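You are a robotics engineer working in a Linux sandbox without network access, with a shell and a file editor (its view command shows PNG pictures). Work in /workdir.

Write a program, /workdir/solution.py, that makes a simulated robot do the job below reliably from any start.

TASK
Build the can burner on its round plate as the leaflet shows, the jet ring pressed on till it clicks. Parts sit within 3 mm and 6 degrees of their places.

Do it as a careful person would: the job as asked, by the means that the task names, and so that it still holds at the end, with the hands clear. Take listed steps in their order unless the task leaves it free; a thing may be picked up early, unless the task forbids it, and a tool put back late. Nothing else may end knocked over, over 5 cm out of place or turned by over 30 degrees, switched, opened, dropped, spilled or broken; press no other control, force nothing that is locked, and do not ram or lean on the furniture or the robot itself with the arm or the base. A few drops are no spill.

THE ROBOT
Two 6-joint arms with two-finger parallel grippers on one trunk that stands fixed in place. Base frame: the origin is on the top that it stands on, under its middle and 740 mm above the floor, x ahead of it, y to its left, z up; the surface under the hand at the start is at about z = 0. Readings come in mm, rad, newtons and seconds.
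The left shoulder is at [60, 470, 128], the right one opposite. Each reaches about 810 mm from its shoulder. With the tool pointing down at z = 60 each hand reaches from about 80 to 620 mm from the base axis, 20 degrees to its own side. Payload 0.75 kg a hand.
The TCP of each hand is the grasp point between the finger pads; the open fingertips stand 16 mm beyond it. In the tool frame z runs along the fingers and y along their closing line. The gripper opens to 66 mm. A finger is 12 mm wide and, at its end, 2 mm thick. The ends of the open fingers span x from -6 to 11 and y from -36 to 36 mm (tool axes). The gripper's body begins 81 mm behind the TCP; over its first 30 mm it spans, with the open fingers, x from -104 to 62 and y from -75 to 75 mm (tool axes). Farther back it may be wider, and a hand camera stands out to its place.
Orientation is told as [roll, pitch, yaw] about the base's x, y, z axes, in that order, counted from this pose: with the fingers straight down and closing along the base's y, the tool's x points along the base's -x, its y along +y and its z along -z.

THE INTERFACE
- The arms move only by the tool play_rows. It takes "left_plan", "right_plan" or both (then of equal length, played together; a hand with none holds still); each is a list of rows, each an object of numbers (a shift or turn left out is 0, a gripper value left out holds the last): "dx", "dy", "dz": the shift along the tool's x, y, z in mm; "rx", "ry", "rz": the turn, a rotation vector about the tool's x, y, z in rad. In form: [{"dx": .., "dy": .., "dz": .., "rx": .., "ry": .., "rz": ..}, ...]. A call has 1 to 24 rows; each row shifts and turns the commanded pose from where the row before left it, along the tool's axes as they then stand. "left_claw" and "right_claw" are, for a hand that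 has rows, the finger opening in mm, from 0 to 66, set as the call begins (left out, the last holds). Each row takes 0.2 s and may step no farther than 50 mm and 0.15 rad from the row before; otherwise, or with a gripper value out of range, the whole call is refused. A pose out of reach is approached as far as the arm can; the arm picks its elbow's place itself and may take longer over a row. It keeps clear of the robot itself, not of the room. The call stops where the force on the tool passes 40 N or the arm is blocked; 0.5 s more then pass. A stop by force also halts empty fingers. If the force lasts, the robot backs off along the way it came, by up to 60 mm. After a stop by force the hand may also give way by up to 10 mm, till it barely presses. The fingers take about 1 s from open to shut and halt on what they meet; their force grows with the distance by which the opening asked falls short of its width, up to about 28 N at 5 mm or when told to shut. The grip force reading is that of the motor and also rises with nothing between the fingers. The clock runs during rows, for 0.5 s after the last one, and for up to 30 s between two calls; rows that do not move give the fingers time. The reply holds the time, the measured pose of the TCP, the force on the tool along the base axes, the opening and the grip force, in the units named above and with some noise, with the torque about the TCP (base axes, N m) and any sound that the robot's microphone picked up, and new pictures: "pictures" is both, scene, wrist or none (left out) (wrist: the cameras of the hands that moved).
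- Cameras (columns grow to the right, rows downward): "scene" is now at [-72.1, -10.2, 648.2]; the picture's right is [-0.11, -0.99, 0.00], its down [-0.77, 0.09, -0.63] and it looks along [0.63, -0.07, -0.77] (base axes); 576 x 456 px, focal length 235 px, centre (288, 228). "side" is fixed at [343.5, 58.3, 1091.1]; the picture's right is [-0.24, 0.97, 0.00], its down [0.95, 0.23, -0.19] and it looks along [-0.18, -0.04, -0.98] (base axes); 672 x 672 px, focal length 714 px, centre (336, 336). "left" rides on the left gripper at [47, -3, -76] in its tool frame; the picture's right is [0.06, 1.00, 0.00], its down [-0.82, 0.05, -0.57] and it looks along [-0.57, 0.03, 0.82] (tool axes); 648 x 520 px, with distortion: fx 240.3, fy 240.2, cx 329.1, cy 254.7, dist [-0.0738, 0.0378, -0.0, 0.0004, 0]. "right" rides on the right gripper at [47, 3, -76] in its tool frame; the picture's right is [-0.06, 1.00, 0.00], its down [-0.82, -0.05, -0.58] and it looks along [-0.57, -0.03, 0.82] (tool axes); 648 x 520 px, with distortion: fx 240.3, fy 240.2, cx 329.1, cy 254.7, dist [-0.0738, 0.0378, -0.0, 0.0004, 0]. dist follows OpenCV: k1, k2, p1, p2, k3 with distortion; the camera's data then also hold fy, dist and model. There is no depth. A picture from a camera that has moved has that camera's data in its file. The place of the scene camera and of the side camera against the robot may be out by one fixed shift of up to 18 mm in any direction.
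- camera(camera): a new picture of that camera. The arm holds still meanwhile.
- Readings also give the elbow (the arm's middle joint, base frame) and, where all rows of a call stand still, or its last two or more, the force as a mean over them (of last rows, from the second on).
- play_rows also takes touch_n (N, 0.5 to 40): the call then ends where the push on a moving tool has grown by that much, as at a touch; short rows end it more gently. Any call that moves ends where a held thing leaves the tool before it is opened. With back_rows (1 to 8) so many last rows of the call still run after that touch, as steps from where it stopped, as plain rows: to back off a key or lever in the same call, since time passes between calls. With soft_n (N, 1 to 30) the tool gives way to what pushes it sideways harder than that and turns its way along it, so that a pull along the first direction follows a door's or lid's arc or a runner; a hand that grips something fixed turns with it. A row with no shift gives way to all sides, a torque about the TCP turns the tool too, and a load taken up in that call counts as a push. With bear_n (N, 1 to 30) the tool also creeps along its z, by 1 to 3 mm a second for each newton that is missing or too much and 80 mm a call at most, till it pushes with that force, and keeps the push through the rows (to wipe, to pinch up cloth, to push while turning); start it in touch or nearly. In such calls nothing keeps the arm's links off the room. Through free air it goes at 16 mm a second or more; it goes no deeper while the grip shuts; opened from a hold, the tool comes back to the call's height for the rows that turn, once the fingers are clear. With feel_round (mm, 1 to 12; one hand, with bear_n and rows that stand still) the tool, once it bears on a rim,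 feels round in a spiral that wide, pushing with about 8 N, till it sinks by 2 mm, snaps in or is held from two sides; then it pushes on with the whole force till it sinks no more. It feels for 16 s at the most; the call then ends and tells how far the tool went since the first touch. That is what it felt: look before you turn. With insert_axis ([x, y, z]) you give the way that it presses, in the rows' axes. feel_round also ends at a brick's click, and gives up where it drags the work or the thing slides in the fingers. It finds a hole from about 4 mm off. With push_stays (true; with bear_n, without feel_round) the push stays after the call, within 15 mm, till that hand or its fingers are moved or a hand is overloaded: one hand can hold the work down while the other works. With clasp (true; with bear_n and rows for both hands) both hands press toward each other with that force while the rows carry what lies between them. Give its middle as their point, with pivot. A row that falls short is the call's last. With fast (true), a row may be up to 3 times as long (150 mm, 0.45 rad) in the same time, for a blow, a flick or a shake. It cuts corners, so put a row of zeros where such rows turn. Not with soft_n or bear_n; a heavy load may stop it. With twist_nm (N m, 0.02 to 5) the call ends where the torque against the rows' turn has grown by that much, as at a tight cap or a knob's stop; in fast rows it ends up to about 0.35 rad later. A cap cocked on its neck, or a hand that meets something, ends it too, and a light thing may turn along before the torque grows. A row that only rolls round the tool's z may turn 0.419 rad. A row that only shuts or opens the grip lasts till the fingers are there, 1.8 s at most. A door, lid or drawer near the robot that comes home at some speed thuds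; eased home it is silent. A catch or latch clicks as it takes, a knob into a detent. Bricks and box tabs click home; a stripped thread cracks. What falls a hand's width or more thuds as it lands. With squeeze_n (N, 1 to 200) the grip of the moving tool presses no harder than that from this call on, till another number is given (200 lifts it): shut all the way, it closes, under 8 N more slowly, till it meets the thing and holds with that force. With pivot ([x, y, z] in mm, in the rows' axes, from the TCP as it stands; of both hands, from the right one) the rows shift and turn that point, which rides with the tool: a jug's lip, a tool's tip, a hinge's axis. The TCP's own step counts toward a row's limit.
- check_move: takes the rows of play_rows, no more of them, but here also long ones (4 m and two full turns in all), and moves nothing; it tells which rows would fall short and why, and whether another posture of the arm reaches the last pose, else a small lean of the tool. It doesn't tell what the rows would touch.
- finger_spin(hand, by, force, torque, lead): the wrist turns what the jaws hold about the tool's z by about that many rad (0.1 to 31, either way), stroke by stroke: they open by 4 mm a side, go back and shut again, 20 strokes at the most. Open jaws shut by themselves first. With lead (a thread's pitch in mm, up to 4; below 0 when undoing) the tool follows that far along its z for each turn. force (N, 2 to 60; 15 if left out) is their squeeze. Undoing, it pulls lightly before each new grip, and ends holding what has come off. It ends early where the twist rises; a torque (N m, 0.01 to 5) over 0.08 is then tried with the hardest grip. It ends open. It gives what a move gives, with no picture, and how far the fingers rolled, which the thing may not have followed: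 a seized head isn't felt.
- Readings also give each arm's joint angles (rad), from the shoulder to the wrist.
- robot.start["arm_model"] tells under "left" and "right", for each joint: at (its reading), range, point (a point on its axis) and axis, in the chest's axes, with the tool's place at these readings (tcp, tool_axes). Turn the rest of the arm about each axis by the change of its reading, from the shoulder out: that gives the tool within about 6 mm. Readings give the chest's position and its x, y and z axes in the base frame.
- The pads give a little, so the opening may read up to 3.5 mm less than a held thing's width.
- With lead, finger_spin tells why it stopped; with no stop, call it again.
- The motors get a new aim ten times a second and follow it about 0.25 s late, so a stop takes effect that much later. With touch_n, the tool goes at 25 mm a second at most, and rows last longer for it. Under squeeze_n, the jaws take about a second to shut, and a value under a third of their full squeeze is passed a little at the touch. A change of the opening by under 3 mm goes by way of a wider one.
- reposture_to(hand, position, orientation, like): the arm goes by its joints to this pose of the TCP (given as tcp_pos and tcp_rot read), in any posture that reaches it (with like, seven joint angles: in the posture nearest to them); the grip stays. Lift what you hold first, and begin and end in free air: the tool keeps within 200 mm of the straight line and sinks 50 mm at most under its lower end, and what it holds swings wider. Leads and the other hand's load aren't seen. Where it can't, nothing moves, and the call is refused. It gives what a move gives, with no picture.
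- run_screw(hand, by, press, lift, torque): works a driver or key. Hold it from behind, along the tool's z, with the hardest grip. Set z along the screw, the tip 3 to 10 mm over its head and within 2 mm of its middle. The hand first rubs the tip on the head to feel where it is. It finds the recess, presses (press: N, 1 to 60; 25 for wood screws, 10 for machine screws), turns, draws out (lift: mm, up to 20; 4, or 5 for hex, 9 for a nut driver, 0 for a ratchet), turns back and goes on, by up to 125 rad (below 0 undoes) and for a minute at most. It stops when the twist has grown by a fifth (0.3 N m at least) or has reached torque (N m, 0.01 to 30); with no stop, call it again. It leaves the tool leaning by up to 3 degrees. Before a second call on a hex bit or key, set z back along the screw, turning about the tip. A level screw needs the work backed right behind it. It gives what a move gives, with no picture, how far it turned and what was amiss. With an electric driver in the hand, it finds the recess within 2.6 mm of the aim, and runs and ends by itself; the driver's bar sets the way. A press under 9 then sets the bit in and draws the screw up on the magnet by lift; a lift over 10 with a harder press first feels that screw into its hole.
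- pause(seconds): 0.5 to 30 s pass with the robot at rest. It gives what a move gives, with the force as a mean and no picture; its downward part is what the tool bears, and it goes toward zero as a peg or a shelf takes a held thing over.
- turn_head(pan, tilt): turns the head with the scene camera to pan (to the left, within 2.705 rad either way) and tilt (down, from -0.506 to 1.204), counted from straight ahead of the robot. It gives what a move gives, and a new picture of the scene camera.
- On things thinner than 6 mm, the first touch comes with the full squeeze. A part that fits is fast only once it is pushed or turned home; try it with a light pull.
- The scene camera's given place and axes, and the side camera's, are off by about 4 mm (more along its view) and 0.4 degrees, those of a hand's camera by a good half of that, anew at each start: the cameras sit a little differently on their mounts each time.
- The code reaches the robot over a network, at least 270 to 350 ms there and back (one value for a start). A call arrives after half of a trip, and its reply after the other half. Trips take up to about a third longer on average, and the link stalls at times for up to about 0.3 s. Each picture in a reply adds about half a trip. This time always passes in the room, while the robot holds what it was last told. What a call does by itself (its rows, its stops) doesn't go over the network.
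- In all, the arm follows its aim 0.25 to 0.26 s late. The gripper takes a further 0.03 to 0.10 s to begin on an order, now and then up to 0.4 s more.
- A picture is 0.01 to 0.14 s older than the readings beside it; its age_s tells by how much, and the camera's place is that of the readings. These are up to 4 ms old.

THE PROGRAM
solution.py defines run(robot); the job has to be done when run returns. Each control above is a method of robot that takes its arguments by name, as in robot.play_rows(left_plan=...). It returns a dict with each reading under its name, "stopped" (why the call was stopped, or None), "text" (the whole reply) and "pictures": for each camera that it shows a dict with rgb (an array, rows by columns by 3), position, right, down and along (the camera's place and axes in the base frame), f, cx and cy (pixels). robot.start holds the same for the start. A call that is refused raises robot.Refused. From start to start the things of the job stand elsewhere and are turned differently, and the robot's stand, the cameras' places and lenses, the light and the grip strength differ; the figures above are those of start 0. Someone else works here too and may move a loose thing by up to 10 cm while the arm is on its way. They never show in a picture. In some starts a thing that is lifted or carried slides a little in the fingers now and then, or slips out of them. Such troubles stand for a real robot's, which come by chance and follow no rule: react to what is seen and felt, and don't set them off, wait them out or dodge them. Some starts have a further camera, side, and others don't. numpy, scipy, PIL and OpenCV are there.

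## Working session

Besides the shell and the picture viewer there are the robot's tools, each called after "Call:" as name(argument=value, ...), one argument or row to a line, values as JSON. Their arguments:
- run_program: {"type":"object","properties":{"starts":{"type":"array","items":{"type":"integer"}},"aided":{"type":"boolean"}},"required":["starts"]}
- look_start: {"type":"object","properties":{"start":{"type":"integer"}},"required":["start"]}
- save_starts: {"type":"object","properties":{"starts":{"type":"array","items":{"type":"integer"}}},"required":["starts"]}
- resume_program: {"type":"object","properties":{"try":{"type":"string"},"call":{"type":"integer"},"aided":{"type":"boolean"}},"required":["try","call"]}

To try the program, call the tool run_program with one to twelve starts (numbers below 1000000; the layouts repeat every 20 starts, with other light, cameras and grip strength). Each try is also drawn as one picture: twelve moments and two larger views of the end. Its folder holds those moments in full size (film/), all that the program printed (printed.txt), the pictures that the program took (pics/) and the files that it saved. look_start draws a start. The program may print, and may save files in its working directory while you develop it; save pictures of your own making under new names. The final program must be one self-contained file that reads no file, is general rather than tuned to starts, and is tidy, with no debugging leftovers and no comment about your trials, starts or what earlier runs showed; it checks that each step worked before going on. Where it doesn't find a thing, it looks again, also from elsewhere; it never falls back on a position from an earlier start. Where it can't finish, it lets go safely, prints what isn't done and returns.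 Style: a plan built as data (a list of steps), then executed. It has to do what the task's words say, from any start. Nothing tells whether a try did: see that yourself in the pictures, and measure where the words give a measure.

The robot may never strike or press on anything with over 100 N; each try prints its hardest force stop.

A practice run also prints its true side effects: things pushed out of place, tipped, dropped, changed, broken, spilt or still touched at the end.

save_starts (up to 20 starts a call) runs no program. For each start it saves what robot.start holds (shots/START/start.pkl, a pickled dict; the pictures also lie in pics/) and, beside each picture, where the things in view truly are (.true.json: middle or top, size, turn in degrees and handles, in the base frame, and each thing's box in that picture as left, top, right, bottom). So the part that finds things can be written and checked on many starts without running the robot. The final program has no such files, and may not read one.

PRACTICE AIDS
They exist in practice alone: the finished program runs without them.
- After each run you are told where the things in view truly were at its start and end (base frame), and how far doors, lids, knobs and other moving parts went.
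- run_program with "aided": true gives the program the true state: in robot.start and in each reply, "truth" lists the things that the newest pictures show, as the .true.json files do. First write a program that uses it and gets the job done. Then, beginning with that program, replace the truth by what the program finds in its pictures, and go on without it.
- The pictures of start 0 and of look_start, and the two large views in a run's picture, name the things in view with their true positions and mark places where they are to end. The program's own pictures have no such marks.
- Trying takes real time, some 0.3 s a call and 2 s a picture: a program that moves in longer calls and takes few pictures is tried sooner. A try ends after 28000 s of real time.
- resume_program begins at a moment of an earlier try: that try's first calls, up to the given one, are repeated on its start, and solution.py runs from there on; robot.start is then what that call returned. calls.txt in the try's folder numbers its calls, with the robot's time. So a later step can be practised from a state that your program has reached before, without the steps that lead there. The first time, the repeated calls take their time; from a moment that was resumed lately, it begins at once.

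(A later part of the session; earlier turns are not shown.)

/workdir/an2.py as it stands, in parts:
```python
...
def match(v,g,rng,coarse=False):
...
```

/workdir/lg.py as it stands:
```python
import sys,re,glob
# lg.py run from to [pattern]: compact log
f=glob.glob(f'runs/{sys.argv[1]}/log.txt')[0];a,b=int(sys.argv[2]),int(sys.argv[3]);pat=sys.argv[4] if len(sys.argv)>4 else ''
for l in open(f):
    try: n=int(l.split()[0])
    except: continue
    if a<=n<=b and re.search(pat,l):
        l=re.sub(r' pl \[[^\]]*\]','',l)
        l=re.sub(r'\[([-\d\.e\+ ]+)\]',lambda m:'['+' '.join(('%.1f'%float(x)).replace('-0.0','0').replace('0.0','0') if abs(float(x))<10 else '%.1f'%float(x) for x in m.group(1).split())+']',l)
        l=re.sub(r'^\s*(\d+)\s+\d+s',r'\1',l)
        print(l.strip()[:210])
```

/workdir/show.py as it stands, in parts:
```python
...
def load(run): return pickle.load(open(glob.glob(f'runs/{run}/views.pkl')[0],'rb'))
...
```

Call:
run_program(
  starts=[34,35,47,21,22,23,29,30,31,32,38,39],
)

```text
start 34: the program ran to its end; ended at 617 s after 206 calls; force stops 0; side effects: none; picture: runs/019_start34/film.png
truly, at the start (base frame, mm): blue fuel cup middle [137.0, -107.0, 9.0], turned -168.0 degrees; black felt wick middle [455.0, 175.0, 22.0], turned 50.0 degrees; copper inner wall middle [425.0, 14.0, 26.0], turned -83.0 degrees; brass filler plug middle [186.0, 94.0, 16.0], turned 57.0 degrees; steel pot support middle [355.0, -120.0, 48.0], turned -90.0 degrees; brass pot support middle [430.0, -120.0, 48.0], turned -90.0 degrees; red jet ring middle [202.0, -238.0, 24.0], turned -133.0 degrees; steel priming plate middle [309.0, 80.0, 20.0], turned -90.0 degrees; can burner board middle [344.0, 80.0, 12.0], turned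 -90.0 degrees; can burner leaflet middle [611.0, 111.0, 133.0], turned -92.0 degrees
truly, at the end (base frame, mm): blue fuel cup middle [309.0, 79.0, 26.0], turned 161.0 degrees; black felt wick middle [309.0, 79.0, 33.0], turned 3.0 degrees; copper inner wall middle [309.0, 79.0, 37.0], turned -69.0 degrees; brass filler plug middle [309.0, 79.0, 60.0], turned 136.0 degrees; steel pot support middle [309.0, 80.0, 56.0], turned -90.0 degrees; brass pot support middle [308.0, 80.0, 56.0], turned -180.0 degrees; red jet ring middle [309.0, 79.0, 42.0], turned -146.0 degrees; teal pack towel middle [165.0, -662.0, 21.0], its own corners [[262.0, -581.0, 1.0], [236.0, -655.0, 1.0], [125.0, -764.0, 18.0], [182.0, -591.0, 7.0]], 22% lying open; blue bandana middle [470.0, -668.0, 25.0], its own corners [[526.0, -628.0, 38.0], [614.0, -643.0, 8.0], [357.0, -646.0, 91.0], [341.0, -705.0, 0.0]], 21% lying open; steel priming plate middle [309.0, 80.0, 20.0], turned -90.0 degrees; can burner board middle [344.0, 80.0, 12.0], turned -90.0 degrees; can burner leaflet middle [611.0, 111.0, 133.0], turned -92.0 degrees
The can burner is built.

start 35: the program ran to its end; ended at 600 s after 200 calls; force stops 0; side effects: none; picture: runs/019_start35/film.png
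truly, at the start (base frame, mm): blue fuel cup middle [341.0, -11.0, 18.0], turned 140.0 degrees; black felt wick middle [162.0, 273.0, 22.0], turned -144.0 degrees; copper inner wall middle [284.0, 235.0, 26.0], turned -52.0 degrees; brass filler plug middle [125.0, -260.0, 19.0], turned -56.0 degrees; steel pot support middle [255.0, -220.0, 48.0], turned -90.0 degrees; brass pot support middle [330.0, -220.0, 48.0], turned -90.0 degrees; red jet ring middle [74.0, -107.0, 20.0], turned 22.0 degrees; can burner leaflet middle [517.0, -39.0, 133.0], turned -91.0 degrees; can burner board middle [244.0, -20.0, 12.0], turned -90.0 degrees; steel priming plate middle [209.0, -20.0, 20.0], turned -90.0 degrees
truly, at the end (base frame, mm): blue fuel cup middle [209.0, -20.0, 26.0], turned 164.0 degrees; black felt wick middle [209.0, -20.0, 33.0], turned -22.0 degrees; copper inner wall middle [209.0, -21.0, 37.0], turned -56.0 degrees; brass filler plug middle [209.0, -21.0, 60.0], turned -53.0 degrees; steel pot support middle [209.0, -21.0, 56.0], turned -90.0 degrees; brass pot support middle [208.0, -20.0, 56.0], turned 0.0 degrees; red jet ring middle [209.0, -20.0, 42.0], turned -70.0 degrees; blue bandana middle [370.0, -768.0, 25.0], its own corners [[426.0, -728.0, 38.0], [514.0, -743.0, 8.0], [257.0, -746.0, 91.0], [241.0, -805.0, 0.0]], 21% lying open; can burner leaflet middle [517.0, -39.0, 133.0], turned -91.0 degrees; can burner board middle [244.0, -20.0, 12.0], turned -90.0 degrees; steel priming plate middle [209.0, -20.0, 20.0], turned -90.0 degrees
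Trouble: the blue fuel cup is not where it was.
The can burner is built.

start 47: the program ran to its end; ended at 931 s after 324 calls; force stops 0; side effects: none; picture: runs/019_start47/film.png
truly, at the start (base frame, mm): blue fuel cup middle [265.0, 358.0, 18.0], turned -178.0 degrees; black felt wick middle [332.0, 318.0, 22.0], turned -171.0 degrees; copper inner wall middle [127.0, 54.0, 21.0], turned -27.0 degrees; brass filler plug middle [243.0, -182.0, 19.0], turned -56.0 degrees; steel pot support middle [305.0, -120.0, 48.0], turned -90.0 degrees; brass pot support middle [380.0, -120.0, 48.0], turned -90.0 degrees; red jet ring middle [327.0, -220.0, 24.0], turned -167.0 degrees; steel priming plate middle [259.0, 80.0, 20.0], turned -90.0 degrees; can burner board middle [294.0, 80.0, 12.0], turned -90.0 degrees; can burner leaflet middle [554.0, 80.0, 133.0], turned -90.0 degrees
truly, at the end (base frame, mm): blue fuel cup middle [259.0, 81.0, 26.0], turned 166.0 degrees; black felt wick middle [259.0, 81.0, 33.0], turned -177.0 degrees; copper inner wall middle [259.0, 81.0, 37.0], turned 2.0 degrees; brass filler plug middle [260.0, 80.0, 60.0], turned -24.0 degrees; steel pot support middle [260.0, 80.0, 56.0], turned -90.0 degrees; brass pot support middle [260.0, 81.0, 56.0], turned -180.0 degrees; red jet ring middle [259.0, 81.0, 42.0], turned 152.0 degrees; blue bandana middle [420.0, -668.0, 25.0], its own corners [[476.0, -628.0, 38.0], [563.0, -643.0, 8.0], [307.0, -646.0, 91.0], [291.0, -705.0, 0.0]], 21% lying open; teal pack towel middle [115.0, -662.0, 21.0], its own corners [[211.0, -581.0, 1.0], [186.0, -655.0, 1.0], [75.0, -764.0, 18.0], [132.0, -591.0, 7.0]], 22% lying open; steel priming plate middle [260.0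, 80.0, 20.0], turned -90.0 degrees; can burner board middle [294.0, 80.0, 12.0], turned -90.0 degrees; can burner leaflet middle [554.0, 80.0, 133.0], turned -90.0 degrees
Trouble: the black felt wick does not go in.
Trouble: the copper inner wall does not go in.
The can burner is built.

start 21: the program ran to its end; ended at 613 s after 207 calls; force stops 0; side effects: none; picture: runs/019_start21/film.png
truly, at the start (base frame, mm): blue fuel cup middle [385.0, -42.0, 18.0], turned 84.0 degrees; black felt wick middle [339.0, 301.0, 22.0], turned -51.0 degrees; copper inner wall middle [213.0, 198.0, 26.0], turned 108.0 degrees; brass filler plug middle [156.0, 10.0, 19.0], turned 16.0 degrees; steel pot support middle [305.0, -170.0, 48.0], turned -90.0 degrees; brass pot support middle [380.0, -170.0, 48.0], turned -90.0 degrees; red jet ring middle [207.0, -233.0, 24.0], turned -112.0 degrees; can burner board middle [294.0, 30.0, 12.0], turned -90.0 degrees; steel priming plate middle [259.0, 30.0, 20.0], turned -90.0 degrees; can burner leaflet middle [566.0, 35.0, 133.0], turned -89.0 degrees
truly, at the end (base frame, mm): blue fuel cup middle [260.0, 30.0, 26.0], turned 116.0 degrees; black felt wick middle [260.0, 30.0, 33.0], turned -66.0 degrees; copper inner wall middle [260.0, 30.0, 37.0], turned 122.0 degrees; brass filler plug middle [260.0, 29.0, 60.0], turned 6.0 degrees; steel pot support middle [259.0, 30.0, 56.0], turned -90.0 degrees; brass pot support middle [259.0, 30.0, 56.0], turned 180.0 degrees; red jet ring middle [260.0, 30.0, 42.0], turned -125.0 degrees; blue bandana middle [420.0, -718.0, 25.0], its own corners [[476.0, -678.0, 38.0], [564.0, -693.0, 8.0], [307.0, -696.0, 91.0], [291.0, -755.0, 0.0]], 21%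 lying open; teal pack towel middle [115.0, -712.0, 21.0], its own corners [[212.0, -631.0, 1.0], [186.0, -705.0, 1.0], [75.0, -814.0, 18.0], [132.0, -641.0, 7.0]], 22% lying open; steel priming plate middle [259.0, 30.0, 20.0], turned -90.0 degrees; can burner board middle [294.0, 30.0, 12.0], turned -90.0 degrees
The can burner is built.

start 22: the program ran to its end; ended at 659 s after 228 calls; force stops 0; side effects: none; picture: runs/019_start22/film.png
truly, at the start (base frame, mm): blue fuel cup middle [176.0, -133.0, 14.0], turned -72.0 degrees; black felt wick middle [368.0, 143.0, 22.0], turned -36.0 degrees; copper inner wall middle [150.0, 16.0, 18.0], turned -91.0 degrees; brass filler plug middle [262.0, -319.0, 19.0], turned 153.0 degrees; steel pot support middle [355.0, -220.0, 48.0], turned -90.0 degrees; brass pot support middle [430.0, -220.0, 48.0], turned -90.0 degrees; red jet ring middle [437.0, 12.0, 24.0], turned 66.0 degrees; steel priming plate middle [309.0, -20.0, 20.0], turned -90.0 degrees; can burner board middle [344.0, -20.0, 12.0], turned -90.0 degrees; can burner leaflet middle [619.0, 24.0, 133.0], turned -91.0 degrees
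truly, at the end (base frame, mm): blue fuel cup middle [309.0, -20.0, 26.0], turned -14.0 degrees; black felt wick middle [309.0, -20.0, 33.0], turned -21.0 degrees; copper inner wall middle [309.0, -20.0, 37.0], turned 122.0 degrees; brass filler plug middle [309.0, -19.0, 60.0], turned -178.0 degrees; steel pot support middle [309.0, -20.0, 56.0], turned -90.0 degrees; brass pot support middle [308.0, -20.0, 56.0], turned 0.0 degrees; red jet ring middle [309.0, -20.0, 42.0], turned 65.0 degrees; steel priming plate middle [309.0, -20.0, 20.0], turned -90.0 degrees; can burner board middle [344.0, -20.0, 12.0], turned -90.0 degrees; teal pack towel middle [165.0, -762.0, 21.0], its own corners [[262.0, -681.0, 1.0], [236.0, -755.0, 1.0], [125.0, -864.0, 18.0], [182.0, -691.0, 7.0]], 22% lying open; blue bandana middle [470.0, -768.0, 25.0], its own corners [[526.0, -728.0, 38.0], [614.0, -743.0, 8.0], [357.0, -746.0, 91.0], [341.0, -805.0, 0.0]], 21% lying open
The can burner is built.

start 23: the program ran to its end; ended at 640 s after 223 calls; force stops 0; side effects: none; picture: runs/019_start23/film.png
truly, at the start (base frame, mm): blue fuel cup middle [150.0, 141.0, 9.0], turned 158.0 degrees; black felt wick middle [370.0, 279.0, 22.0], turned 89.0 degrees; copper inner wall middle [341.0, 348.0, 26.0], turned 104.0 degrees; brass filler plug middle [180.0, -110.0, 14.0], turned 51.0 degrees; steel pot support middle [355.0, -170.0, 48.0], turned -90.0 degrees; brass pot support middle [430.0, -170.0, 48.0], turned -90.0 degrees; red jet ring middle [160.0, 35.0, 15.0], turned -71.0 degrees; steel priming plate middle [309.0, 30.0, 20.0], turned -90.0 degrees; can burner board middle [344.0, 30.0, 12.0], turned -90.0 degrees; can burner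 leaflet middle [610.0, -46.0, 133.0], turned -89.0 degrees
truly, at the end (base frame, mm): blue fuel cup middle [309.0, 31.0, 26.0], turned -174.0 degrees; black felt wick middle [309.0, 31.0, 33.0], turned 87.0 degrees; copper inner wall middle [309.0, 31.0, 37.0], turned 87.0 degrees; brass filler plug middle [309.0, 31.0, 60.0], turned 126.0 degrees; steel pot support middle [309.0, 30.0, 56.0], turned -90.0 degrees; brass pot support middle [310.0, 30.0, 56.0], turned 180.0 degrees; red jet ring middle [309.0, 31.0, 42.0], turned 11.0 degrees; teal pack towel middle [165.0, -712.0, 21.0], its own corners [[262.0, -631.0, 1.0], [236.0, -705.0, 1.0], [125.0, -814.0, 18.0], [182.0, -641.0, 7.0]], 22% lying open; blue bandana middle [470.0, -718.0, 25.0], its own corners [[526.0, -678.0, 38.0], [614.0, -693.0, 8.0], [357.0, -696.0, 91.0], [341.0, -755.0, 0.0]], 21% lying open; steel priming plate middle [309.0, 30.0, 20.0], turned -90.0 degrees; can burner board middle [344.0, 30.0, 12.0], turned -90.0 degrees
Trouble: the red jet ring is not where it was.
The can burner is built.

start 29: the program ran to its end; ended at 1005 s after 243 calls; force stops 0; side effects: none; picture: runs/019_start29/film.png
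truly, at the start (base frame, mm): blue fuel cup middle [344.0, 210.0, 18.0], turned -56.0 degrees; black felt wick middle [219.0, 289.0, 22.0], turned 153.0 degrees; copper inner wall middle [419.0, 212.0, 26.0], turned 58.0 degrees; brass filler plug middle [306.0, -261.0, 19.0], turned 168.0 degrees; steel pot support middle [355.0, -220.0, 48.0], turned -90.0 degrees; brass pot support middle [430.0, -220.0, 48.0], turned -90.0 degrees; red jet ring middle [137.0, 55.0, 15.0], turned -69.0 degrees; steel priming plate middle [309.0, -20.0, 20.0], turned -90.0 degrees; can burner board middle [344.0, -20.0, 12.0], turned -90.0 degrees; can burner leaflet middle [611.0, -8.0, 133.0], turned -92.0 degrees
truly, at the end (base frame, mm): blue fuel cup middle [309.0, -19.0, 26.0], turned -72.0 degrees; black felt wick middle [309.0, -19.0, 33.0], turned 162.0 degrees; copper inner wall middle [309.0, -19.0, 37.0], turned 45.0 degrees; brass filler plug middle [309.0, -20.0, 60.0], turned -150.0 degrees; steel pot support middle [314.0, -225.0, 18.0], turned -90.0 degrees; brass pot support middle [430.0, -220.0, 48.0], turned -90.0 degrees; red jet ring middle [309.0, -19.0, 42.0], turned -22.0 degrees; steel priming plate middle [309.0, -20.0, 20.0], turned -90.0 degrees; can burner board middle [344.0, -20.0, 12.0], turned -90.0 degrees; teal pack towel middle [165.0, -762.0, 21.0], its own corners [[262.0, -681.0, 1.0], [236.0, -755.0, 1.0], [125.0, -864.0, 18.0], [182.0, -691.0, 7.0]], 22% lying open; blue bandana middle [470.0, -768.0, 25.0], its own corners [[526.0, -728.0, 38.0], [614.0, -743.0, 8.0], [357.0, -746.0, 91.0], [341.0, -805.0, 0.0]], 21% lying open
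Trouble: the black felt wick is not where it was.
Trouble: the right arm stopped: stopped in row 8 (right hand): the held thing left the tool; the commanded pose is now the measured one.
Trouble: the steel pot support is not to be found.
Trouble: the steel pot support is not to be found.
Trouble: the steel pot support is not to be found.
Trouble: the steel pot support is not to be found.
Trouble: the steel pot support is not to be found.
Not done: slot the steel pot support in; slot the brass pot support in across it; look the burner over; take the hands clear.

start 30: the program ran to its end; ended at 590 s after 199 calls; force stops 0; side effects: none; picture: runs/019_start30/film.png
truly, at the start (base frame, mm): blue fuel cup middle [229.0, 166.0, 18.0], turned -68.0 degrees; black felt wick middle [259.0, 299.0, 22.0], turned 134.0 degrees; copper inner wall middle [117.0, 255.0, 26.0], turned -3.0 degrees; brass filler plug middle [352.0, -23.0, 19.0], turned 68.0 degrees; steel pot support middle [255.0, -170.0, 48.0], turned -90.0 degrees; brass pot support middle [330.0, -170.0, 48.0], turned -90.0 degrees; red jet ring middle [124.0, -84.0, 24.0], turned -30.0 degrees; can burner leaflet middle [522.0, 23.0, 133.0], turned -90.0 degrees; can burner board middle [244.0, 30.0, 12.0], turned -90.0 degrees; steel priming plate middle [209.0, 30.0, 20.0], turned -90.0 degrees
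truly, at the end (base frame, mm): blue fuel cup middle [209.0, 29.0, 26.0], turned -52.0 degrees; black felt wick middle [209.0, 29.0, 33.0], turned 165.0 degrees; copper inner wall middle [209.0, 29.0, 37.0], turned 132.0 degrees; brass filler plug middle [209.0, 30.0, 60.0], turned 69.0 degrees; steel pot support middle [209.0, 30.0, 56.0], turned -90.0 degrees; brass pot support middle [208.0, 30.0, 56.0], turned -180.0 degrees; red jet ring middle [209.0, 29.0, 42.0], turned -59.0 degrees; blue bandana middle [370.0, -718.0, 25.0], its own corners [[426.0, -678.0, 38.0], [514.0, -693.0, 8.0], [257.0, -696.0, 91.0], [241.0, -755.0, 0.0]], 21% lying open; steel priming plate middle [209.0, 30.0, 20.0], turned -90.0 degrees; can burner board middle [244.0, 30.0, 12.0], turned -90.0 degrees; teal pack towel middle [65.0, -712.0, 21.0], its own corners [[162.0, -631.0, 1.0], [136.0, -705.0, 1.0], [25.0, -814.0, 18.0], [82.0, -641.0, 7.0]], 22% lying open; can burner leaflet middle [522.0, 23.0, 133.0], turned -90.0 degrees
The can burner is built.

start 31: the program ran to its end; ended at 632 s after 212 calls; force stops 0; side effects: none; picture: runs/019_start31/film.png
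truly, at the start (base frame, mm): blue fuel cup middle [117.0, 18.0, 9.0], turned 30.0 degrees; black felt wick middle [457.0, 215.0, 22.0], turned -64.0 degrees; copper inner wall middle [467.0, -36.0, 26.0], turned 176.0 degrees; brass filler plug middle [231.0, -133.0, 19.0], turned -103.0 degrees; steel pot support middle [355.0, -120.0, 48.0], turned -90.0 degrees; brass pot support middle [430.0, -120.0, 48.0], turned -90.0 degrees; red jet ring middle [439.0, 132.0, 24.0], turned -60.0 degrees; steel priming plate middle [309.0, 80.0, 20.0], turned -90.0 degrees; can burner board middle [344.0, 80.0, 12.0], turned -90.0 degrees; can burner leaflet middle [620.0, 54.0, 133.0], turned -91.0 degrees
truly, at the end (base frame, mm): blue fuel cup middle [309.0, 81.0, 26.0], turned -121.0 degrees; black felt wick middle [310.0, 80.0, 33.0], turned -48.0 degrees; copper inner wall middle [310.0, 80.0, 37.0], turned -168.0 degrees; brass filler plug middle [310.0, 80.0, 60.0], turned -108.0 degrees; steel pot support middle [309.0, 80.0, 56.0], turned -90.0 degrees; brass pot support middle [308.0, 80.0, 56.0], turned -180.0 degrees; red jet ring middle [309.0, 81.0, 42.0], turned -46.0 degrees; teal pack towel middle [165.0, -662.0, 21.0], its own corners [[262.0, -581.0, 1.0], [236.0, -655.0, 1.0], [125.0, -764.0, 18.0], [182.0, -591.0, 7.0]], 22% lying open; blue bandana middle [470.0, -668.0, 25.0], its own corners [[526.0, -628.0, 38.0], [614.0, -643.0, 8.0], [357.0, -646.0, 91.0], [341.0, -705.0, 0.0]], 21% lying open; steel priming plate middle [309.0, 80.0, 20.0], turned -90.0 degrees; can burner board middle [344.0, 80.0, 12.0], turned -90.0 degrees
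Trouble: the brass filler plug has shifted.
The can burner is built.

start 32: the program ran to its end; ended at 822 s after 329 calls; force stops 0; side effects: none; picture: runs/019_start32/film.png
truly, at the start (base frame, mm): blue fuel cup middle [374.0, 37.0, 18.0], turned 100.0 degrees; black felt wick middle [342.0, 271.0, 22.0], turned -55.0 degrees; copper inner wall middle [155.0, 46.0, 26.0], turned 140.0 degrees; brass filler plug middle [404.0, -34.0, 19.0], turned -80.0 degrees; steel pot support middle [305.0, -170.0, 48.0], turned -90.0 degrees; brass pot support middle [380.0, -170.0, 48.0], turned -90.0 degrees; red jet ring middle [441.0, -235.0, 24.0], turned -130.0 degrees; can burner board middle [294.0, 30.0, 12.0], turned -90.0 degrees; steel priming plate middle [259.0, 30.0, 20.0], turned -90.0 degrees; can burner leaflet middle [558.0, 43.0, 133.0], turned -91.0 degrees
truly, at the end (base frame, mm): blue fuel cup middle [259.0, 29.0, 26.0], turned 81.0 degrees; black felt wick middle [259.0, 29.0, 33.0], turned -70.0 degrees; copper inner wall middle [259.0, 29.0, 37.0], turned 152.0 degrees; brass filler plug middle [259.0, 30.0, 60.0], turned -75.0 degrees; steel pot support middle [259.0, 30.0, 56.0], turned -90.0 degrees; brass pot support middle [260.0, 30.0, 56.0], turned 180.0 degrees; red jet ring middle [259.0, 29.0, 42.0], turned 163.0 degrees; blue bandana middle [420.0, -718.0, 25.0], its own corners [[476.0, -678.0, 38.0], [563.0, -693.0, 8.0], [307.0, -696.0, 91.0], [291.0, -755.0, 0.0]], 21% lying open; teal pack towel middle [115.0, -712.0, 21.0], its own corners [[211.0, -631.0, 1.0], [186.0, -705.0, 1.0], [75.0, -814.0, 18.0], [132.0, -641.0, 7.0]], 22% lying open; steel priming plate middle [259.0, 30.0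, 20.0], turned -90.0 degrees; can burner board middle [294.0, 30.0, 12.0], turned -90.0 degrees
Trouble: the brass filler plug slipped out of the fingers.
Trouble: the steel pot support does not go in.
The can burner is built.

start 38: the program ran to its end; ended at 617 s after 208 calls; force stops 0; side effects: none; picture: runs/019_start38/film.png
truly, at the start (base frame, mm): blue fuel cup middle [63.0, 88.0, 9.0], turned -21.0 degrees; black felt wick middle [198.0, 223.0, 22.0], turned -21.0 degrees; copper inner wall middle [356.0, 96.0, 26.0], turned -26.0 degrees; brass filler plug middle [99.0, -154.0, 19.0], turned -164.0 degrees; steel pot support middle [255.0, -170.0, 48.0], turned -90.0 degrees; brass pot support middle [330.0, -170.0, 48.0], turned -90.0 degrees; red jet ring middle [170.0, -94.0, 24.0], turned 69.0 degrees; can burner leaflet middle [509.0, 88.0, 133.0], turned -90.0 degrees; can burner board middle [244.0, 30.0, 12.0], turned -90.0 degrees; steel priming plate middle [209.0, 30.0, 20.0], turned -90.0 degrees
truly, at the end (base frame, mm): blue fuel cup middle [209.0, 30.0, 26.0], turned 71.0 degrees; black felt wick middle [210.0, 31.0, 33.0], turned -3.0 degrees; copper inner wall middle [210.0, 31.0, 37.0], turned -54.0 degrees; brass filler plug middle [210.0, 30.0, 60.0], turned -140.0 degrees; steel pot support middle [209.0, 31.0, 56.0], turned -90.0 degrees; brass pot support middle [209.0, 30.0, 56.0], turned 180.0 degrees; red jet ring middle [209.0, 30.0, 42.0], turned 108.0 degrees; blue bandana middle [370.0, -718.0, 25.0], its own corners [[426.0, -678.0, 38.0], [514.0, -693.0, 8.0], [257.0, -696.0, 91.0], [241.0, -755.0, 0.0]], 21% lying open; can burner leaflet middle [509.0, 88.0, 133.0], turned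 -90.0 degrees; steel priming plate middle [209.0, 30.0, 20.0], turned -90.0 degrees; can burner board middle [244.0, 30.0, 12.0], turned -90.0 degrees; teal pack towel middle [65.0, -712.0, 21.0], its own corners [[162.0, -631.0, 1.0], [136.0, -705.0, 1.0], [25.0, -814.0, 18.0], [82.0, -641.0, 7.0]], 22% lying open
Trouble: the copper inner wall is not where it was.
The can burner is built.

start 39: the program ran to its end; ended at 592 s after 198 calls; force stops 0; side effects: none; picture: runs/019_start39/film.png
truly, at the start (base frame, mm): blue fuel cup middle [142.0, 148.0, 9.0], turned 175.0 degrees; black felt wick middle [366.0, 275.0, 22.0], turned 93.0 degrees; copper inner wall middle [237.0, 181.0, 26.0], turned 104.0 degrees; brass filler plug middle [230.0, -227.0, 19.0], turned 167.0 degrees; steel pot support middle [355.0, -120.0, 48.0], turned -90.0 degrees; brass pot support middle [430.0, -120.0, 48.0], turned -90.0 degrees; red jet ring middle [321.0, -245.0, 24.0], turned 102.0 degrees; steel priming plate middle [309.0, 80.0, 20.0], turned -90.0 degrees; can burner board middle [344.0, 80.0, 12.0], turned -90.0 degrees; can burner leaflet middle [610.0, 95.0, 133.0], turned -89.0 degrees
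truly, at the end (base frame, mm): blue fuel cup middle [310.0, 81.0, 26.0], turned -29.0 degrees; black felt wick middle [309.0, 80.0, 33.0], turned 79.0 degrees; copper inner wall middle [309.0, 80.0, 37.0], turned 105.0 degrees; brass filler plug middle [309.0, 81.0, 60.0], turned -173.0 degrees; steel pot support middle [309.0, 80.0, 56.0], turned -90.0 degrees; brass pot support middle [309.0, 81.0, 56.0], turned -180.0 degrees; red jet ring middle [310.0, 81.0, 42.0], turned 121.0 degrees; teal pack towel middle [165.0, -662.0, 21.0], its own corners [[262.0, -581.0, 1.0], [236.0, -655.0, 1.0], [125.0, -764.0, 18.0], [182.0, -591.0, 7.0]], 22% lying open; blue bandana middle [470.0, -668.0, 25.0], its own corners [[526.0, -628.0, 38.0], [614.0, -643.0, 8.0], [357.0, -646.0, 91.0], [341.0, -705.0, 0.0]], 21% lying open; steel priming plate middle [309.0, 80.0, 20.0], turned -90.0 degrees; can burner board middle [344.0, 80.0, 12.0], turned -90.0 degrees; can burner leaflet middle [610.0, 95.0, 133.0], turned -89.0 degrees
The can burner is built.
```

```bash
cd /workdir; python3 lg.py 019_start47 0 400 | grep -B9 "TROUBLE" | cut -c1-140; echo; python3 lg.py 019_start32 0 400 | grep -B12 "TROUBLE in ins" | cut -c1-110; echo; python3 lg.py 019_start31 0 400 'check|TROU' | tail -8; python3 lg.py 019_start29 0 400 | grep -B2 -A3 '!! play_rows stopped' | grep -v stock| cut -c1-150
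```

```text
66 held wick w 44.1 d [0 0.4 -0.1 1.0 0.1 0] rel [-1.8 1.7 27.2] [-0.6 -0.1] F -8.0 plate 0.63/328 wick 0.68/148
67 held wick w 44.1 d [0 0.1 0 0.1 0.2 0] rel [-0.2 2.7 22.2] [-0.1 -0.6] F 0.0 plate 0.63/320 wick 0.66/148
68 held wick w 44.1 d [0 0 0 -0.1 -0.2 0] rel [0.7 -2.8 18.9] [-0.1 0.7] F 3.5 plate 0.61/287 wick 0.65/148
69 held wick w 44.1 d [0 0 0 0.1 0 0] rel [-0.5 2.0 27.2] [0.3 -0.4] F -6.8 plate 0.64/318 wick 0.67/148
70 held wick w 44.1 d [0 0 0 -0.1 -0.1 0] rel [1.5 -1.0 25.9] [0.1 0.3] F 3.8 plate 0.61/294 wick 0.67/148
71 held wick w 44.1 d [0 0 0 -0.1 0 0] rel [0.7 -0.6 17.4] [0.1 0.2] F 4.6 plate 0.62/294 wick 0.62/148
72 held wick w 44.1 d [0 0 0 0 0.1 0] rel [2.6 -3.6 16.3] [-0.4 0.9] F 10.9 plate 0.61/283 wick 0.60/148
73 held wick w 44.1 d [0.1 0.8 0.3 3.0 -0.1 0] rel [1.9 -2.8 15.2] [-2.3 2.6] F 13.6 plate 0.60/287 wick 0.65/149
74 held wick w 44.1 d [0 0.3 0.1 1.0 0 0] rel [-1.6 1.9 27.2] [-0.5 0.1] F -3.3 plate 0.61/303 wick 0.69/149
75 TROUBLE in insert the black felt wick does not go in
--
154 held wall w 34.2 d [0 0.1 -0.1 0 0 0] rel [1.5 0.1 36.8] [0 -0.6] F 3.1 plate 0.65/380 wall 0.48/113
155 held wall w 34.2 d [0 -0.3 0.2 -0.1 0.1 0] rel [1.2 -1.6 30.1] [0.1 -0.4] F 3.3 plate 0.65/351 wall 0.47/113
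156 held wall w 34.2 d [0 -0.3 0.1 -0.2 0 0] rel [1.0 -1.1 19.9] [0.2 -0.2] F 4.6 plate 0.65/314 wall 0.50/98
157 held wall w 34.2 d [0 0 -0.1 0 0.1 0] rel [1.6 -1.1 13.3] [0.2 -0.3] F 3.3 plate 0.63/303 wall 0.43/92
158 held wall w 34.2 d [0 0.1 -0.1 0 0 0] rel [0.6 -0.4 7.3] [0.1 -0.3] F 6.7 plate 0.63/302 wall 0.47/86
159 held wall w 34.2 d [0 -0.1 -0.2 -0.6 0.1 0] rel [0.9 -0.2 6.5] [0.3 -0.1] F 13.5 plate 0.62/301 wall 0.43/83
160 held wall w 34.2 d [0 -0.1 0 -0.3 0 0] rel [0.9 -0.1 6.5] [0.1 -0.5] F 10.1 plate 0.62/302 wall 0.44/83
161 held wall w 34.2 d [0 -0.4 0.3 -0.4 0 0] rel [0.1 -3.6 34.3] [0.6 1.2] F -5.2 plate 0.64/367 wall 0.46/114
162 held wall w 34.2 d [0 -0.2 0.1 -0.1 0.1 0] rel [1.8 -1.2 31.5] [0.1 -0.1] F 0.1 plate 0.64/361 wall 0.43/112
163 TROUBLE in insert the copper inner wall does not go in

191 held steel w 1.6 d [0 0 -0.3 0 -0.2 0] rel [1.5 0.2 18.4] [-0.3 -0.3] F 5.1 plate 0.67/350 | plate 0.57/46
193 held steel w 1.6 d [0 0.1 0.6 0 0.1 0] rel [-0.4 -2.3 26.1] [0.3 0.5] F -3.2 plate 0.66/387 | plate 0.58/4
195 held steel w 1.6 d [-0.1 -0.1 -0.3 0 0 0.1] rel [0.7 -0.9 21.2] [0 0] F 2.2 plate 0.65/370 | plate 0.58/46
197 held steel w 1.6 d [0.1 0 -0.2 0 -0.1 -0.1] rel [1.6 0.4 18.1] [-0.3 -0.3] F 3.9 plate 0.68/345 | plate 0.
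199 held steel w 1.6 d [0 0.1 0.5 0 0.2 -0.1] rel [-0.9 -3.6 25.1] [0.5 0.9] F -4.0 plate 0.66/383 | plate 0.5
201 held steel w 1.6 d [-0.1 -0.1 -0.2 0 -0.1 0.1] rel [0.5 -1.2 21.3] [0.1 0.2] F 2.1 plate 0.66/370 | plate 
203 held steel w 1.6 d [0.1 0 -0.1 0.1 0.1 0] rel [1.0 -1.1 15.7] [0 -0.1] F 5.1 plate 0.66/364 | plate 0.58/4
205 held steel w 1.6 d [0 0.2 0.3 0 0 -0.1] rel [-0.1 -3.5 23.3] [0.4 0.6] F -7.5 plate 0.67/389 | plate 0.57/
207 held steel w 1.6 d [0 -0.1 -0.3 0.1 -0.1 0.1] rel [1.4 -0.7 22.1] [0 -0.1] F 2.7 plate 0.66/371 | plate 0.
209 held steel w 1.6 d [0.1 0 0.1 -0.1 -0.1 -0.1] rel [1.4 0 14.5] [-0.2 -0.1] F 0.5 plate 0.68/352 | plate 0.
211 held steel w 1.6 d [0 0.2 0.3 0 0 0.1] rel [-0.2 -2.2 23.9] [0.3 0.7] F -7.7 plate 0.65/382 | plate 0.57/4
213 held steel w 1.6 d [0.1 -0.1 -0.3 0 0 0] rel [0.1 -3.0 18.6] [0.3 0.6] F -3.8 plate 0.67/378 | plate 0.57/
214 TROUBLE in insert the steel pot support does not go in

208 check ring True [0.8 0.8 0.2 -0.3 -0.1 0] rate 0.50
208 check plug False [0.4 -0.7 0.4 0.4 0.2 0] rate 0.27
209 check brass True [0.1 0.6 0.1 0 -0.2 -0.1] rate 0.47
210 check plug True [0.4 -0.9 0.3 0.4 -0.1 0] rate 0.29
211 check ring True [0.8 0.8 0.3 -0.2 -0.3 0] rate 0.50
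211 check plug True [0.7 -0.6 0.4 0.1 0.5 0] rate 0.31
211 check steel True [0.1 -0.5 0.2 0.1 -0.2 0.2] rate 0.52
211 check brass True [0.1 0.6 0.1 0 -0.2 -0.1] rate 0.49
123 held steel w 1.4 d [0 0 0 0 0 0] rel [44.7 -200.2 -9.7] [1.8 -0.1] F 4.5
124 held steel w 1.4 d [0 0 0 0 0 0] rel [41.7 -204.0 14.2] [2.5 0.4] F -8.7
125 !! play_rows stopped in row 8 (right hand): the held thing left the tool; the commanded pose is now the measured one ['stopped in row 8 (right han
125 TROUBLE in follow the right arm stopped: stopped in row 8 (right hand): the held thing left the tool; the commanded pose is now the measured one
128 sight plug [0.1 -0.5 0.4 0.7 -0.3 0] 0.58
128 check plug True [0.1 -0.5 0.4 0.7 -0.3 0] rate 0.54
```

```bash
cd /workdir && cat > ja.py <<'E'
import pickle,numpy as np,sys,re
run,a,b=sys.argv[1],int(sys.argv[2]),int(sys.argv[3])
A=pickle.load(open(f'runs/{run}/arm.pkl','rb'));L={}
for l in open(f'runs/{run}/log.txt'):
    m=re.match(r'\s*(\d+).*held.*rel \[([^\]]*)\]',l)
    if m: L[int(m[1])]=np.array(m[2].split(),float).round(1)
f=lambda v:' '.join('%4.0f'%x for x in v*1000)
prev=None
for x in A:
    if a<=x['n']<=b and 'insert' in x['ctx']:
        if prev is None: side=x['side'];prev=x
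        if x['side']!=side: continue
        print(x['n'],'err',f(x['aim']-x['q']),'| cmd-q',f(x['cmd']-x['q']),'| dq',f((x['q']-prev['q'])[[0,1,2,4]]),'| trim',f(x['trim'][[0,1,4]]),L.get(x['n'],L.get(x['n']+1)));prev=x
print(side,prev['q'].round(2))
E
python3 ja.py 019_start47 44 66; python3 ja.py 019_start32 150 184
```

```text
45 err   -2   -2   -7    4   -3    1 | cmd-q   -4   -8  -15    5    4   -1 | dq    0    0    0    0 | trim   -0   -5    6 [-0.4  2.2 35. ]
46 err   -4   -4    2    2   -4    3 | cmd-q   -5   -9   -2    4   -1    2 | dq   -0   10    5  -22 | trim   -2   -7    6 [ 1.7  0.8 30.4]
47 err   -1    2   -3   -0    4    3 | cmd-q   -4   -5   -7    1    6    2 | dq   -4    5   17  -31 | trim   -1   -7    5 [ 0.8 -0.6 24.5]
48 err   -1    2   -4   -3    3    6 | cmd-q   -3   -5   -8   -2    5    5 | dq    1   10   11  -20 | trim   -1   -7    4 [ 0.8  0.1 17.4]
49 err    0    1   -1   -1   -0    1 | cmd-q   -2   -6   -5    0    1   -1 | dq   -0   12    7  -19 | trim   -1   -7    3 [ 0.2 -0.7 11.1]
50 err   -2    1    3    4   -3   -6 | cmd-q   -2   -5   -1    6   -2   -7 | dq    2   10   10  -22 | trim   -1   -7    4 [ 0.8 -0.9  4.7]
51 err   -2    5    6    3   -4   -5 | cmd-q   -3   -2    2    4   -3   -6 | dq   -0    0    3   -8 | trim   -1   -7    6 [ 1.  -1.2  4.4]
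52 err   -0    5    5   -2   -2    0 | cmd-q   -2    7    4   -2    5   -1 | dq   -2   -0    2   -5 | trim   -0   -7    6 [ 1.  -1.4  4.2]
53 err    1   -3  -12    1    4   -1 | cmd-q   -1  -28  -20   -0   11    0 | dq   -0  -38  -33   90 | trim   -0   -7    6 [-1.3  2.  26.4]
54 err    0   -0   -3   -2    2    7 | cmd-q    1   -7   -7   -4    5    8 | dq    1    8    1  -15 | trim   -0   -8    4 [ 0.4  0.2 23.4]
55 err   -0    1    2   -6   -5    9 | cmd-q   -1   -7   -2   -7   -4    9 | dq    1   10    4  -14 | trim   -1   -7    3 [ 1.3 -0.3 18.6]
56 err   -2   10    3   -2    8    1 | cmd-q   -4    3   -1   -2    8   -1 | dq    2    2   10  -35 | trim   -1   -7    9 [ 3.  -3.6 16.3]
57 err   -2    7    4    0    1   -2 | cmd-q   -5    7    3   -1   11   -3 | dq   -1    2    2    3 | trim   -1   -7    9 [ 1.7 -2.6 15.2]
58 err    1   -4   -9    1   -1   -0 | cmd-q   -2  -29  -17   -1    8    1 | dq   -1  -16  -27   78 | trim   -0   -7    9 [-1.4  2.1 26.6]
59 err   -1    2   -9   -4   -3    4 | cmd-q    0   -5  -17   -5    7    5 | dq    6   12   -4    4 | trim   -1   -9   -2 [-0.   3.2 22.3]
60 err    0    2   -1   -5    6    5 | cmd-q   -2   -6   -5   -7    1    6 | dq   -0   11   -0  -27 | trim   -1   -8    2 [ 1.6 -1.4 18.4]
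61 err   -1   -5   -7    3    2   -3 | cmd-q   -4  -30  -15    1    5   -2 | dq   -0  -15  -14   45 | trim   -1   -8    2 [-0.9  1.4 27.4]
62 err   -2    6   -6    5   10   -4 | cmd-q   -2   -2  -10    4    9   -4 | dq    2    0   10  -29 | trim   -0   -7    2 [ 1.  -1.  25.5]
63 err   -4   -1   -0    5    1   -1 | cmd-q   -5   -7   -4    5    0   -2 | dq    1   17    5  -12 | trim   -1   -7    2 [ 0.9 -0.2 17.1]
64 err   -3    6   12    3   -9   -1 | cmd-q   -5   -1    8    3  -10   -2 | dq   -0    4   -1  -14 | trim   -1   -7    6 [ 2.4 -2.6 16.4]
65 err   -1    8    3   -2    3    7 | cmd-q   -4   10    3   -2    9    6 | dq   -4   -2    9  -14 | trim   -1   -7    6 [ 2.4 -3.2 15.5]
66 err    4   -5   -5   -4   -4    3 | cmd-q    1  -30  -13   -5    3    4 | dq   -2  -12  -35   88 | trim   -0   -7    6 [-1.8  1.7 27.2]
left [-1.19  0.25  1.8   0.19  0.86 -0.43]
151 err    2   -2   -4    2   -2   -2 | cmd-q    5  -10   -8    2    1   -3 | dq    0    0    0    0 | trim    0   -8    5 None
156 err    2   -4    2    3   -8   -2 | cmd-q    5  -12   -2    4   -5   -4 | dq   -4    4    8   -6 | trim    2  -10    1 [ 0.9 -1.4 30.3]
158 err    3   -0    0    0   -1   -5 | cmd-q    7  -10   -4    1   -4   -7 | dq    0    1   25  -32 | trim    2  -10   -0 [ 1.4 -1.  22.4]
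160 err    3   -2    6    2   -4   -6 | cmd-q    7  -12    2    3   -7   -7 | dq    0    8    8  -16 | trim    2   -9    1 [ 1.8 -0.4 16.4]
162 err    2  -10   -9    2    3    4 | cmd-q    6  -42  -17    3    5    4 | dq   -0   -1  -17   32 | trim    1   -9    1 [ 0.1 -2.7 21.1]
164 err    3   -4    3   -0   -1    2 | cmd-q    6  -21   -1    1   -3    2 | dq   -1   -0    2  -13 | trim    2  -11    2 [ 1.4 -0.4 21.2]
166 err    3   -7    9    1   -7   -1 | cmd-q    6  -18    5    2   -7   -2 | dq    0    9    8  -14 | trim    2  -12    4 [ 1.7 -0.2 14.1]
168 err    0   -6  -11    0    1   -3 | cmd-q    4  -41  -19    1    6   -3 | dq    2  -12  -10   32 | trim    1  -12    4 [-1.4 -3.4 23.4]
170 err    3   -0   -5   -1    2   -1 | cmd-q    5  -22   -9   -2    3   -1 | dq   -0   -1   12  -23 | trim    2  -14    2 [ 0.7 -1.5 20.3]
172 err    1    4   -3    4   -0   -5 | cmd-q    4  -10   -7    4   -1   -6 | dq    1   -0   13  -17 | trim    2  -12   -1 [ 1.  -1.2 16.6]
174 err    4   -4  -12   -1    4    2 | cmd-q    8  -40  -20   -3    4    3 | dq   -1   -0  -25   38 | trim    1  -12   -1 [ 0.2 -3.  24.1]
176 err    2    0    7    1   -1   -2 | cmd-q    5  -24    3    0   -5   -2 | dq    0   -1    1  -18 | trim    1  -10    4 [ 2.3  1.1 24.5]
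178 err    1   -4    0    3    1   -5 | cmd-q    5  -14   -4    4    1   -6 | dq    0   10   20  -19 | trim    2  -12    4 [ 1.4 -0.5 13.5]
180 err    2  -12    0    1   -8   -1 | cmd-q    6  -47   -8    1   -3   -0 | dq   -1   -1  -33   51 | trim    1  -12    4 [-0.5 -3.  23.2]
182 err    2   -5   -2   -1   -1   -1 | cmd-q    4  -22   -6   -1    0   -1 | dq    0   -1   16  -25 | trim    1  -15    2 [ 0.4 -1.8 19.2]
184 err    2    1    0    2   -0   -1 | cmd-q    5  -15   -4    2   -1   -2 | dq   -0    0   11  -19 | trim    1  -15    2 [ 1.1 -0.5 16. ]
right [ 1.16  0.5   1.26  0.09  1.14 -0.32]
```

```bash
cd /workdir && cat > gs.py <<'E'
import glob,re,sys,numpy as np,pickle,collections
np.set_printoptions(precision=2,suppress=True,linewidth=200)
ENT=dict(cup=4,wick=15,wall=26,ring=19,plug=7.5,steel=13,brass=20);G=dict(wick='cup',wall='wick',ring='cup',plug='ring')
S=collections.defaultdict(list);P=[]
for r in sorted(sum([glob.glob(f'runs/{g}') for g in sys.argv[1:]],[])):
    A={x['n']:x for x in pickle.load(open(r+'/arm.pkl','rb'))};seq=collections.defaultdict(list);B={}
    for l in open(r+'/log.txt'):
        m=re.match(r'\s*(\d+).*check (\w+) True \[([^\]]*)\]',l)
        if m: B[m[2]]=np.array(m[3].split(),float)[:2]
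        m=re.match(r'\s*(\d+).*held (\w+) .*rel \[([^\]]*)\]',l)
        if m:
            n=int(m[1]);x=A.get(n) or A.get(n-1)
            if x and 'insert' in x['ctx']:
                v=np.array(m[3].split(),float);v[:2]-=B.get(G.get(m[2]),0)
                a=x['q'][0];c,s=np.cos(a),np.sin(a)
                seq[m[2]].append((n,np.array([c*v[0]+s*v[1],-s*v[0]+c*v[1],v[2]])))
    for p,q in seq.items():
        z=np.array([v[2] for n,v in q]);ups=[i for i in range(1,len(z)) if z[i]>z[i-1]+3]
        ends=[z[i-1] for i in ups]
        S[p].append((r[5:],len(q),np.round(ends,1),z[-1]))
        if len(q)>4 and p!='brass': P.append([q[i][1][:2] for i in (1,2,3,4)]+[[p in('ring',),0]])
for p,L in S.items():
    print(p,'n',len(L),'steps',np.mean([x[1] for x in L]).round(1),'final',np.sort([x[3] for x in L])[[0,len(L)//2,-1]],'turn-back heights',np.sort(np.concatenate([x[2] for x in L])))
P=np.array(P)
for k in range(3): print('step',k+1,'radial,tangential mean',P[:,k].mean(0),'sd',P[:,k].std(0))
print('corr 2-3',[np.corrcoef(P[:,1,i],P[:,2,i])[0,1] for i in (0,1)])
E
python3 gs.py '01[6789]*'
```

```text
cup n 30 steps 5.8 final [-1.02  0.37  0.98] turn-back heights [6.4 8.  8.2 8.5 9.4 9.6]
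wick n 30 steps 8.6 final [0.52 1.78 3.81] turn-back heights [ 4.2 15.2 15.2 15.5 16.5 17.6 18.4 18.4 18.9 19.6 27.2]
wall n 30 steps 11.3 final [1.19 3.6  5.66] turn-back heights [ 6.5  6.6  6.6 25.3 25.8 25.8 26.  26.3 26.3 26.8 27.2 27.3 27.6 28.  28.4 28.6 28.7 29.1 29.2 29.2 29.5 30.4 30.7 31.5 32.1]
ring n 30 steps 8.8 final [0.56 2.76 5.89] turn-back heights [ 7.6 14.8 22.  22.4 23.5 24.1 24.1 24.4 24.6 24.7 25.7]
plug n 28 steps 7.4 final [-0.98  0.26 12.98] turn-back heights [ 3.3  5.1  8.4  8.8  9.1  9.2 10.3 10.5 10.8 10.8 11.6 11.8 15.1 15.6]
steel n 26 steps 10.3 final [-0.08  0.29  1.56] turn-back heights [10.3 11.8 12.8 13.2 13.5 13.6 13.7 14.1 14.5 14.6 15.1 15.1 15.2 15.7 15.8 16.  16.4 16.6 17.5 17.7 17.9 18.  18.1 18.2 18.4 18.6 18.6 18.6 18.8]
brass n 25 steps 10.9 final [-0.27  0.28  0.93] turn-back heights [12.7 18.8 19.2 19.6 19.7 20.  21.3 21.5 21.6 21.9 22.1 22.3 22.5 22.9 23.  23.  23.3 23.5 23.9 24.6 25.5]
step 1 radial,tangential mean [-1.51  0.24] sd [6.25 3.04]
step 2 radial,tangential mean [-0.52  0.13] sd [5.96 2.47]
step 3 radial,tangential mean [-0.46  0.05] sd [5.74 2.29]
corr 2-3 [np.float64(0.9852986376403838), np.float64(0.939473243614114)]
```

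```bash
cd /workdir && for r in runs/019*; do grep "check plug\|sight plug" $r/log.txt | tail -2 | awk '{printf "%s ", $NF}'; echo -n "; "; done; python3 show.py 019_start31 208 019_start29 129 130 -f; python3 lg.py 019_start29 128 135 detect
```

```text
0.41 0.30 ; 0.48 0.38 ; 0.43 0.38 ; 0.58 0.54 ; 0.58 0.46 ; 0.43 0.31 ; 0.47 0.38 ; 0.52 0.41 ; 0.41 0.32 ; 0.47 0.37 ; 0.45 0.37 ; 0.44 0.36 ; 129 detect steel 0.21 [332.0 -228.0 -8.0] t8 0.20 [331.0 -228.0 -4.0] t8
131 detect steel 0.31 [467.0 -137.0 4.0] t13 0.26 [338.0 -233.0 1.0] t17
132 detect steel 0.21 [468.0 -122.0 -1.0] t7 0.21 [466.0 -122.0 2.0] t7
133 detect steel 0.19 [441.0 -221.0 10.0] t1 0.14 [475.0 -348.0 7.0] t1
134 detect steel 0.13 [554.0 -315.0 4.0] t4 0.10 [436.0 -329.0 5.0] t1
135 detect steel 0.19 [439.0 -218.0 11.0] t0 0.17 [318.0 -237.0 5.0] t9
```

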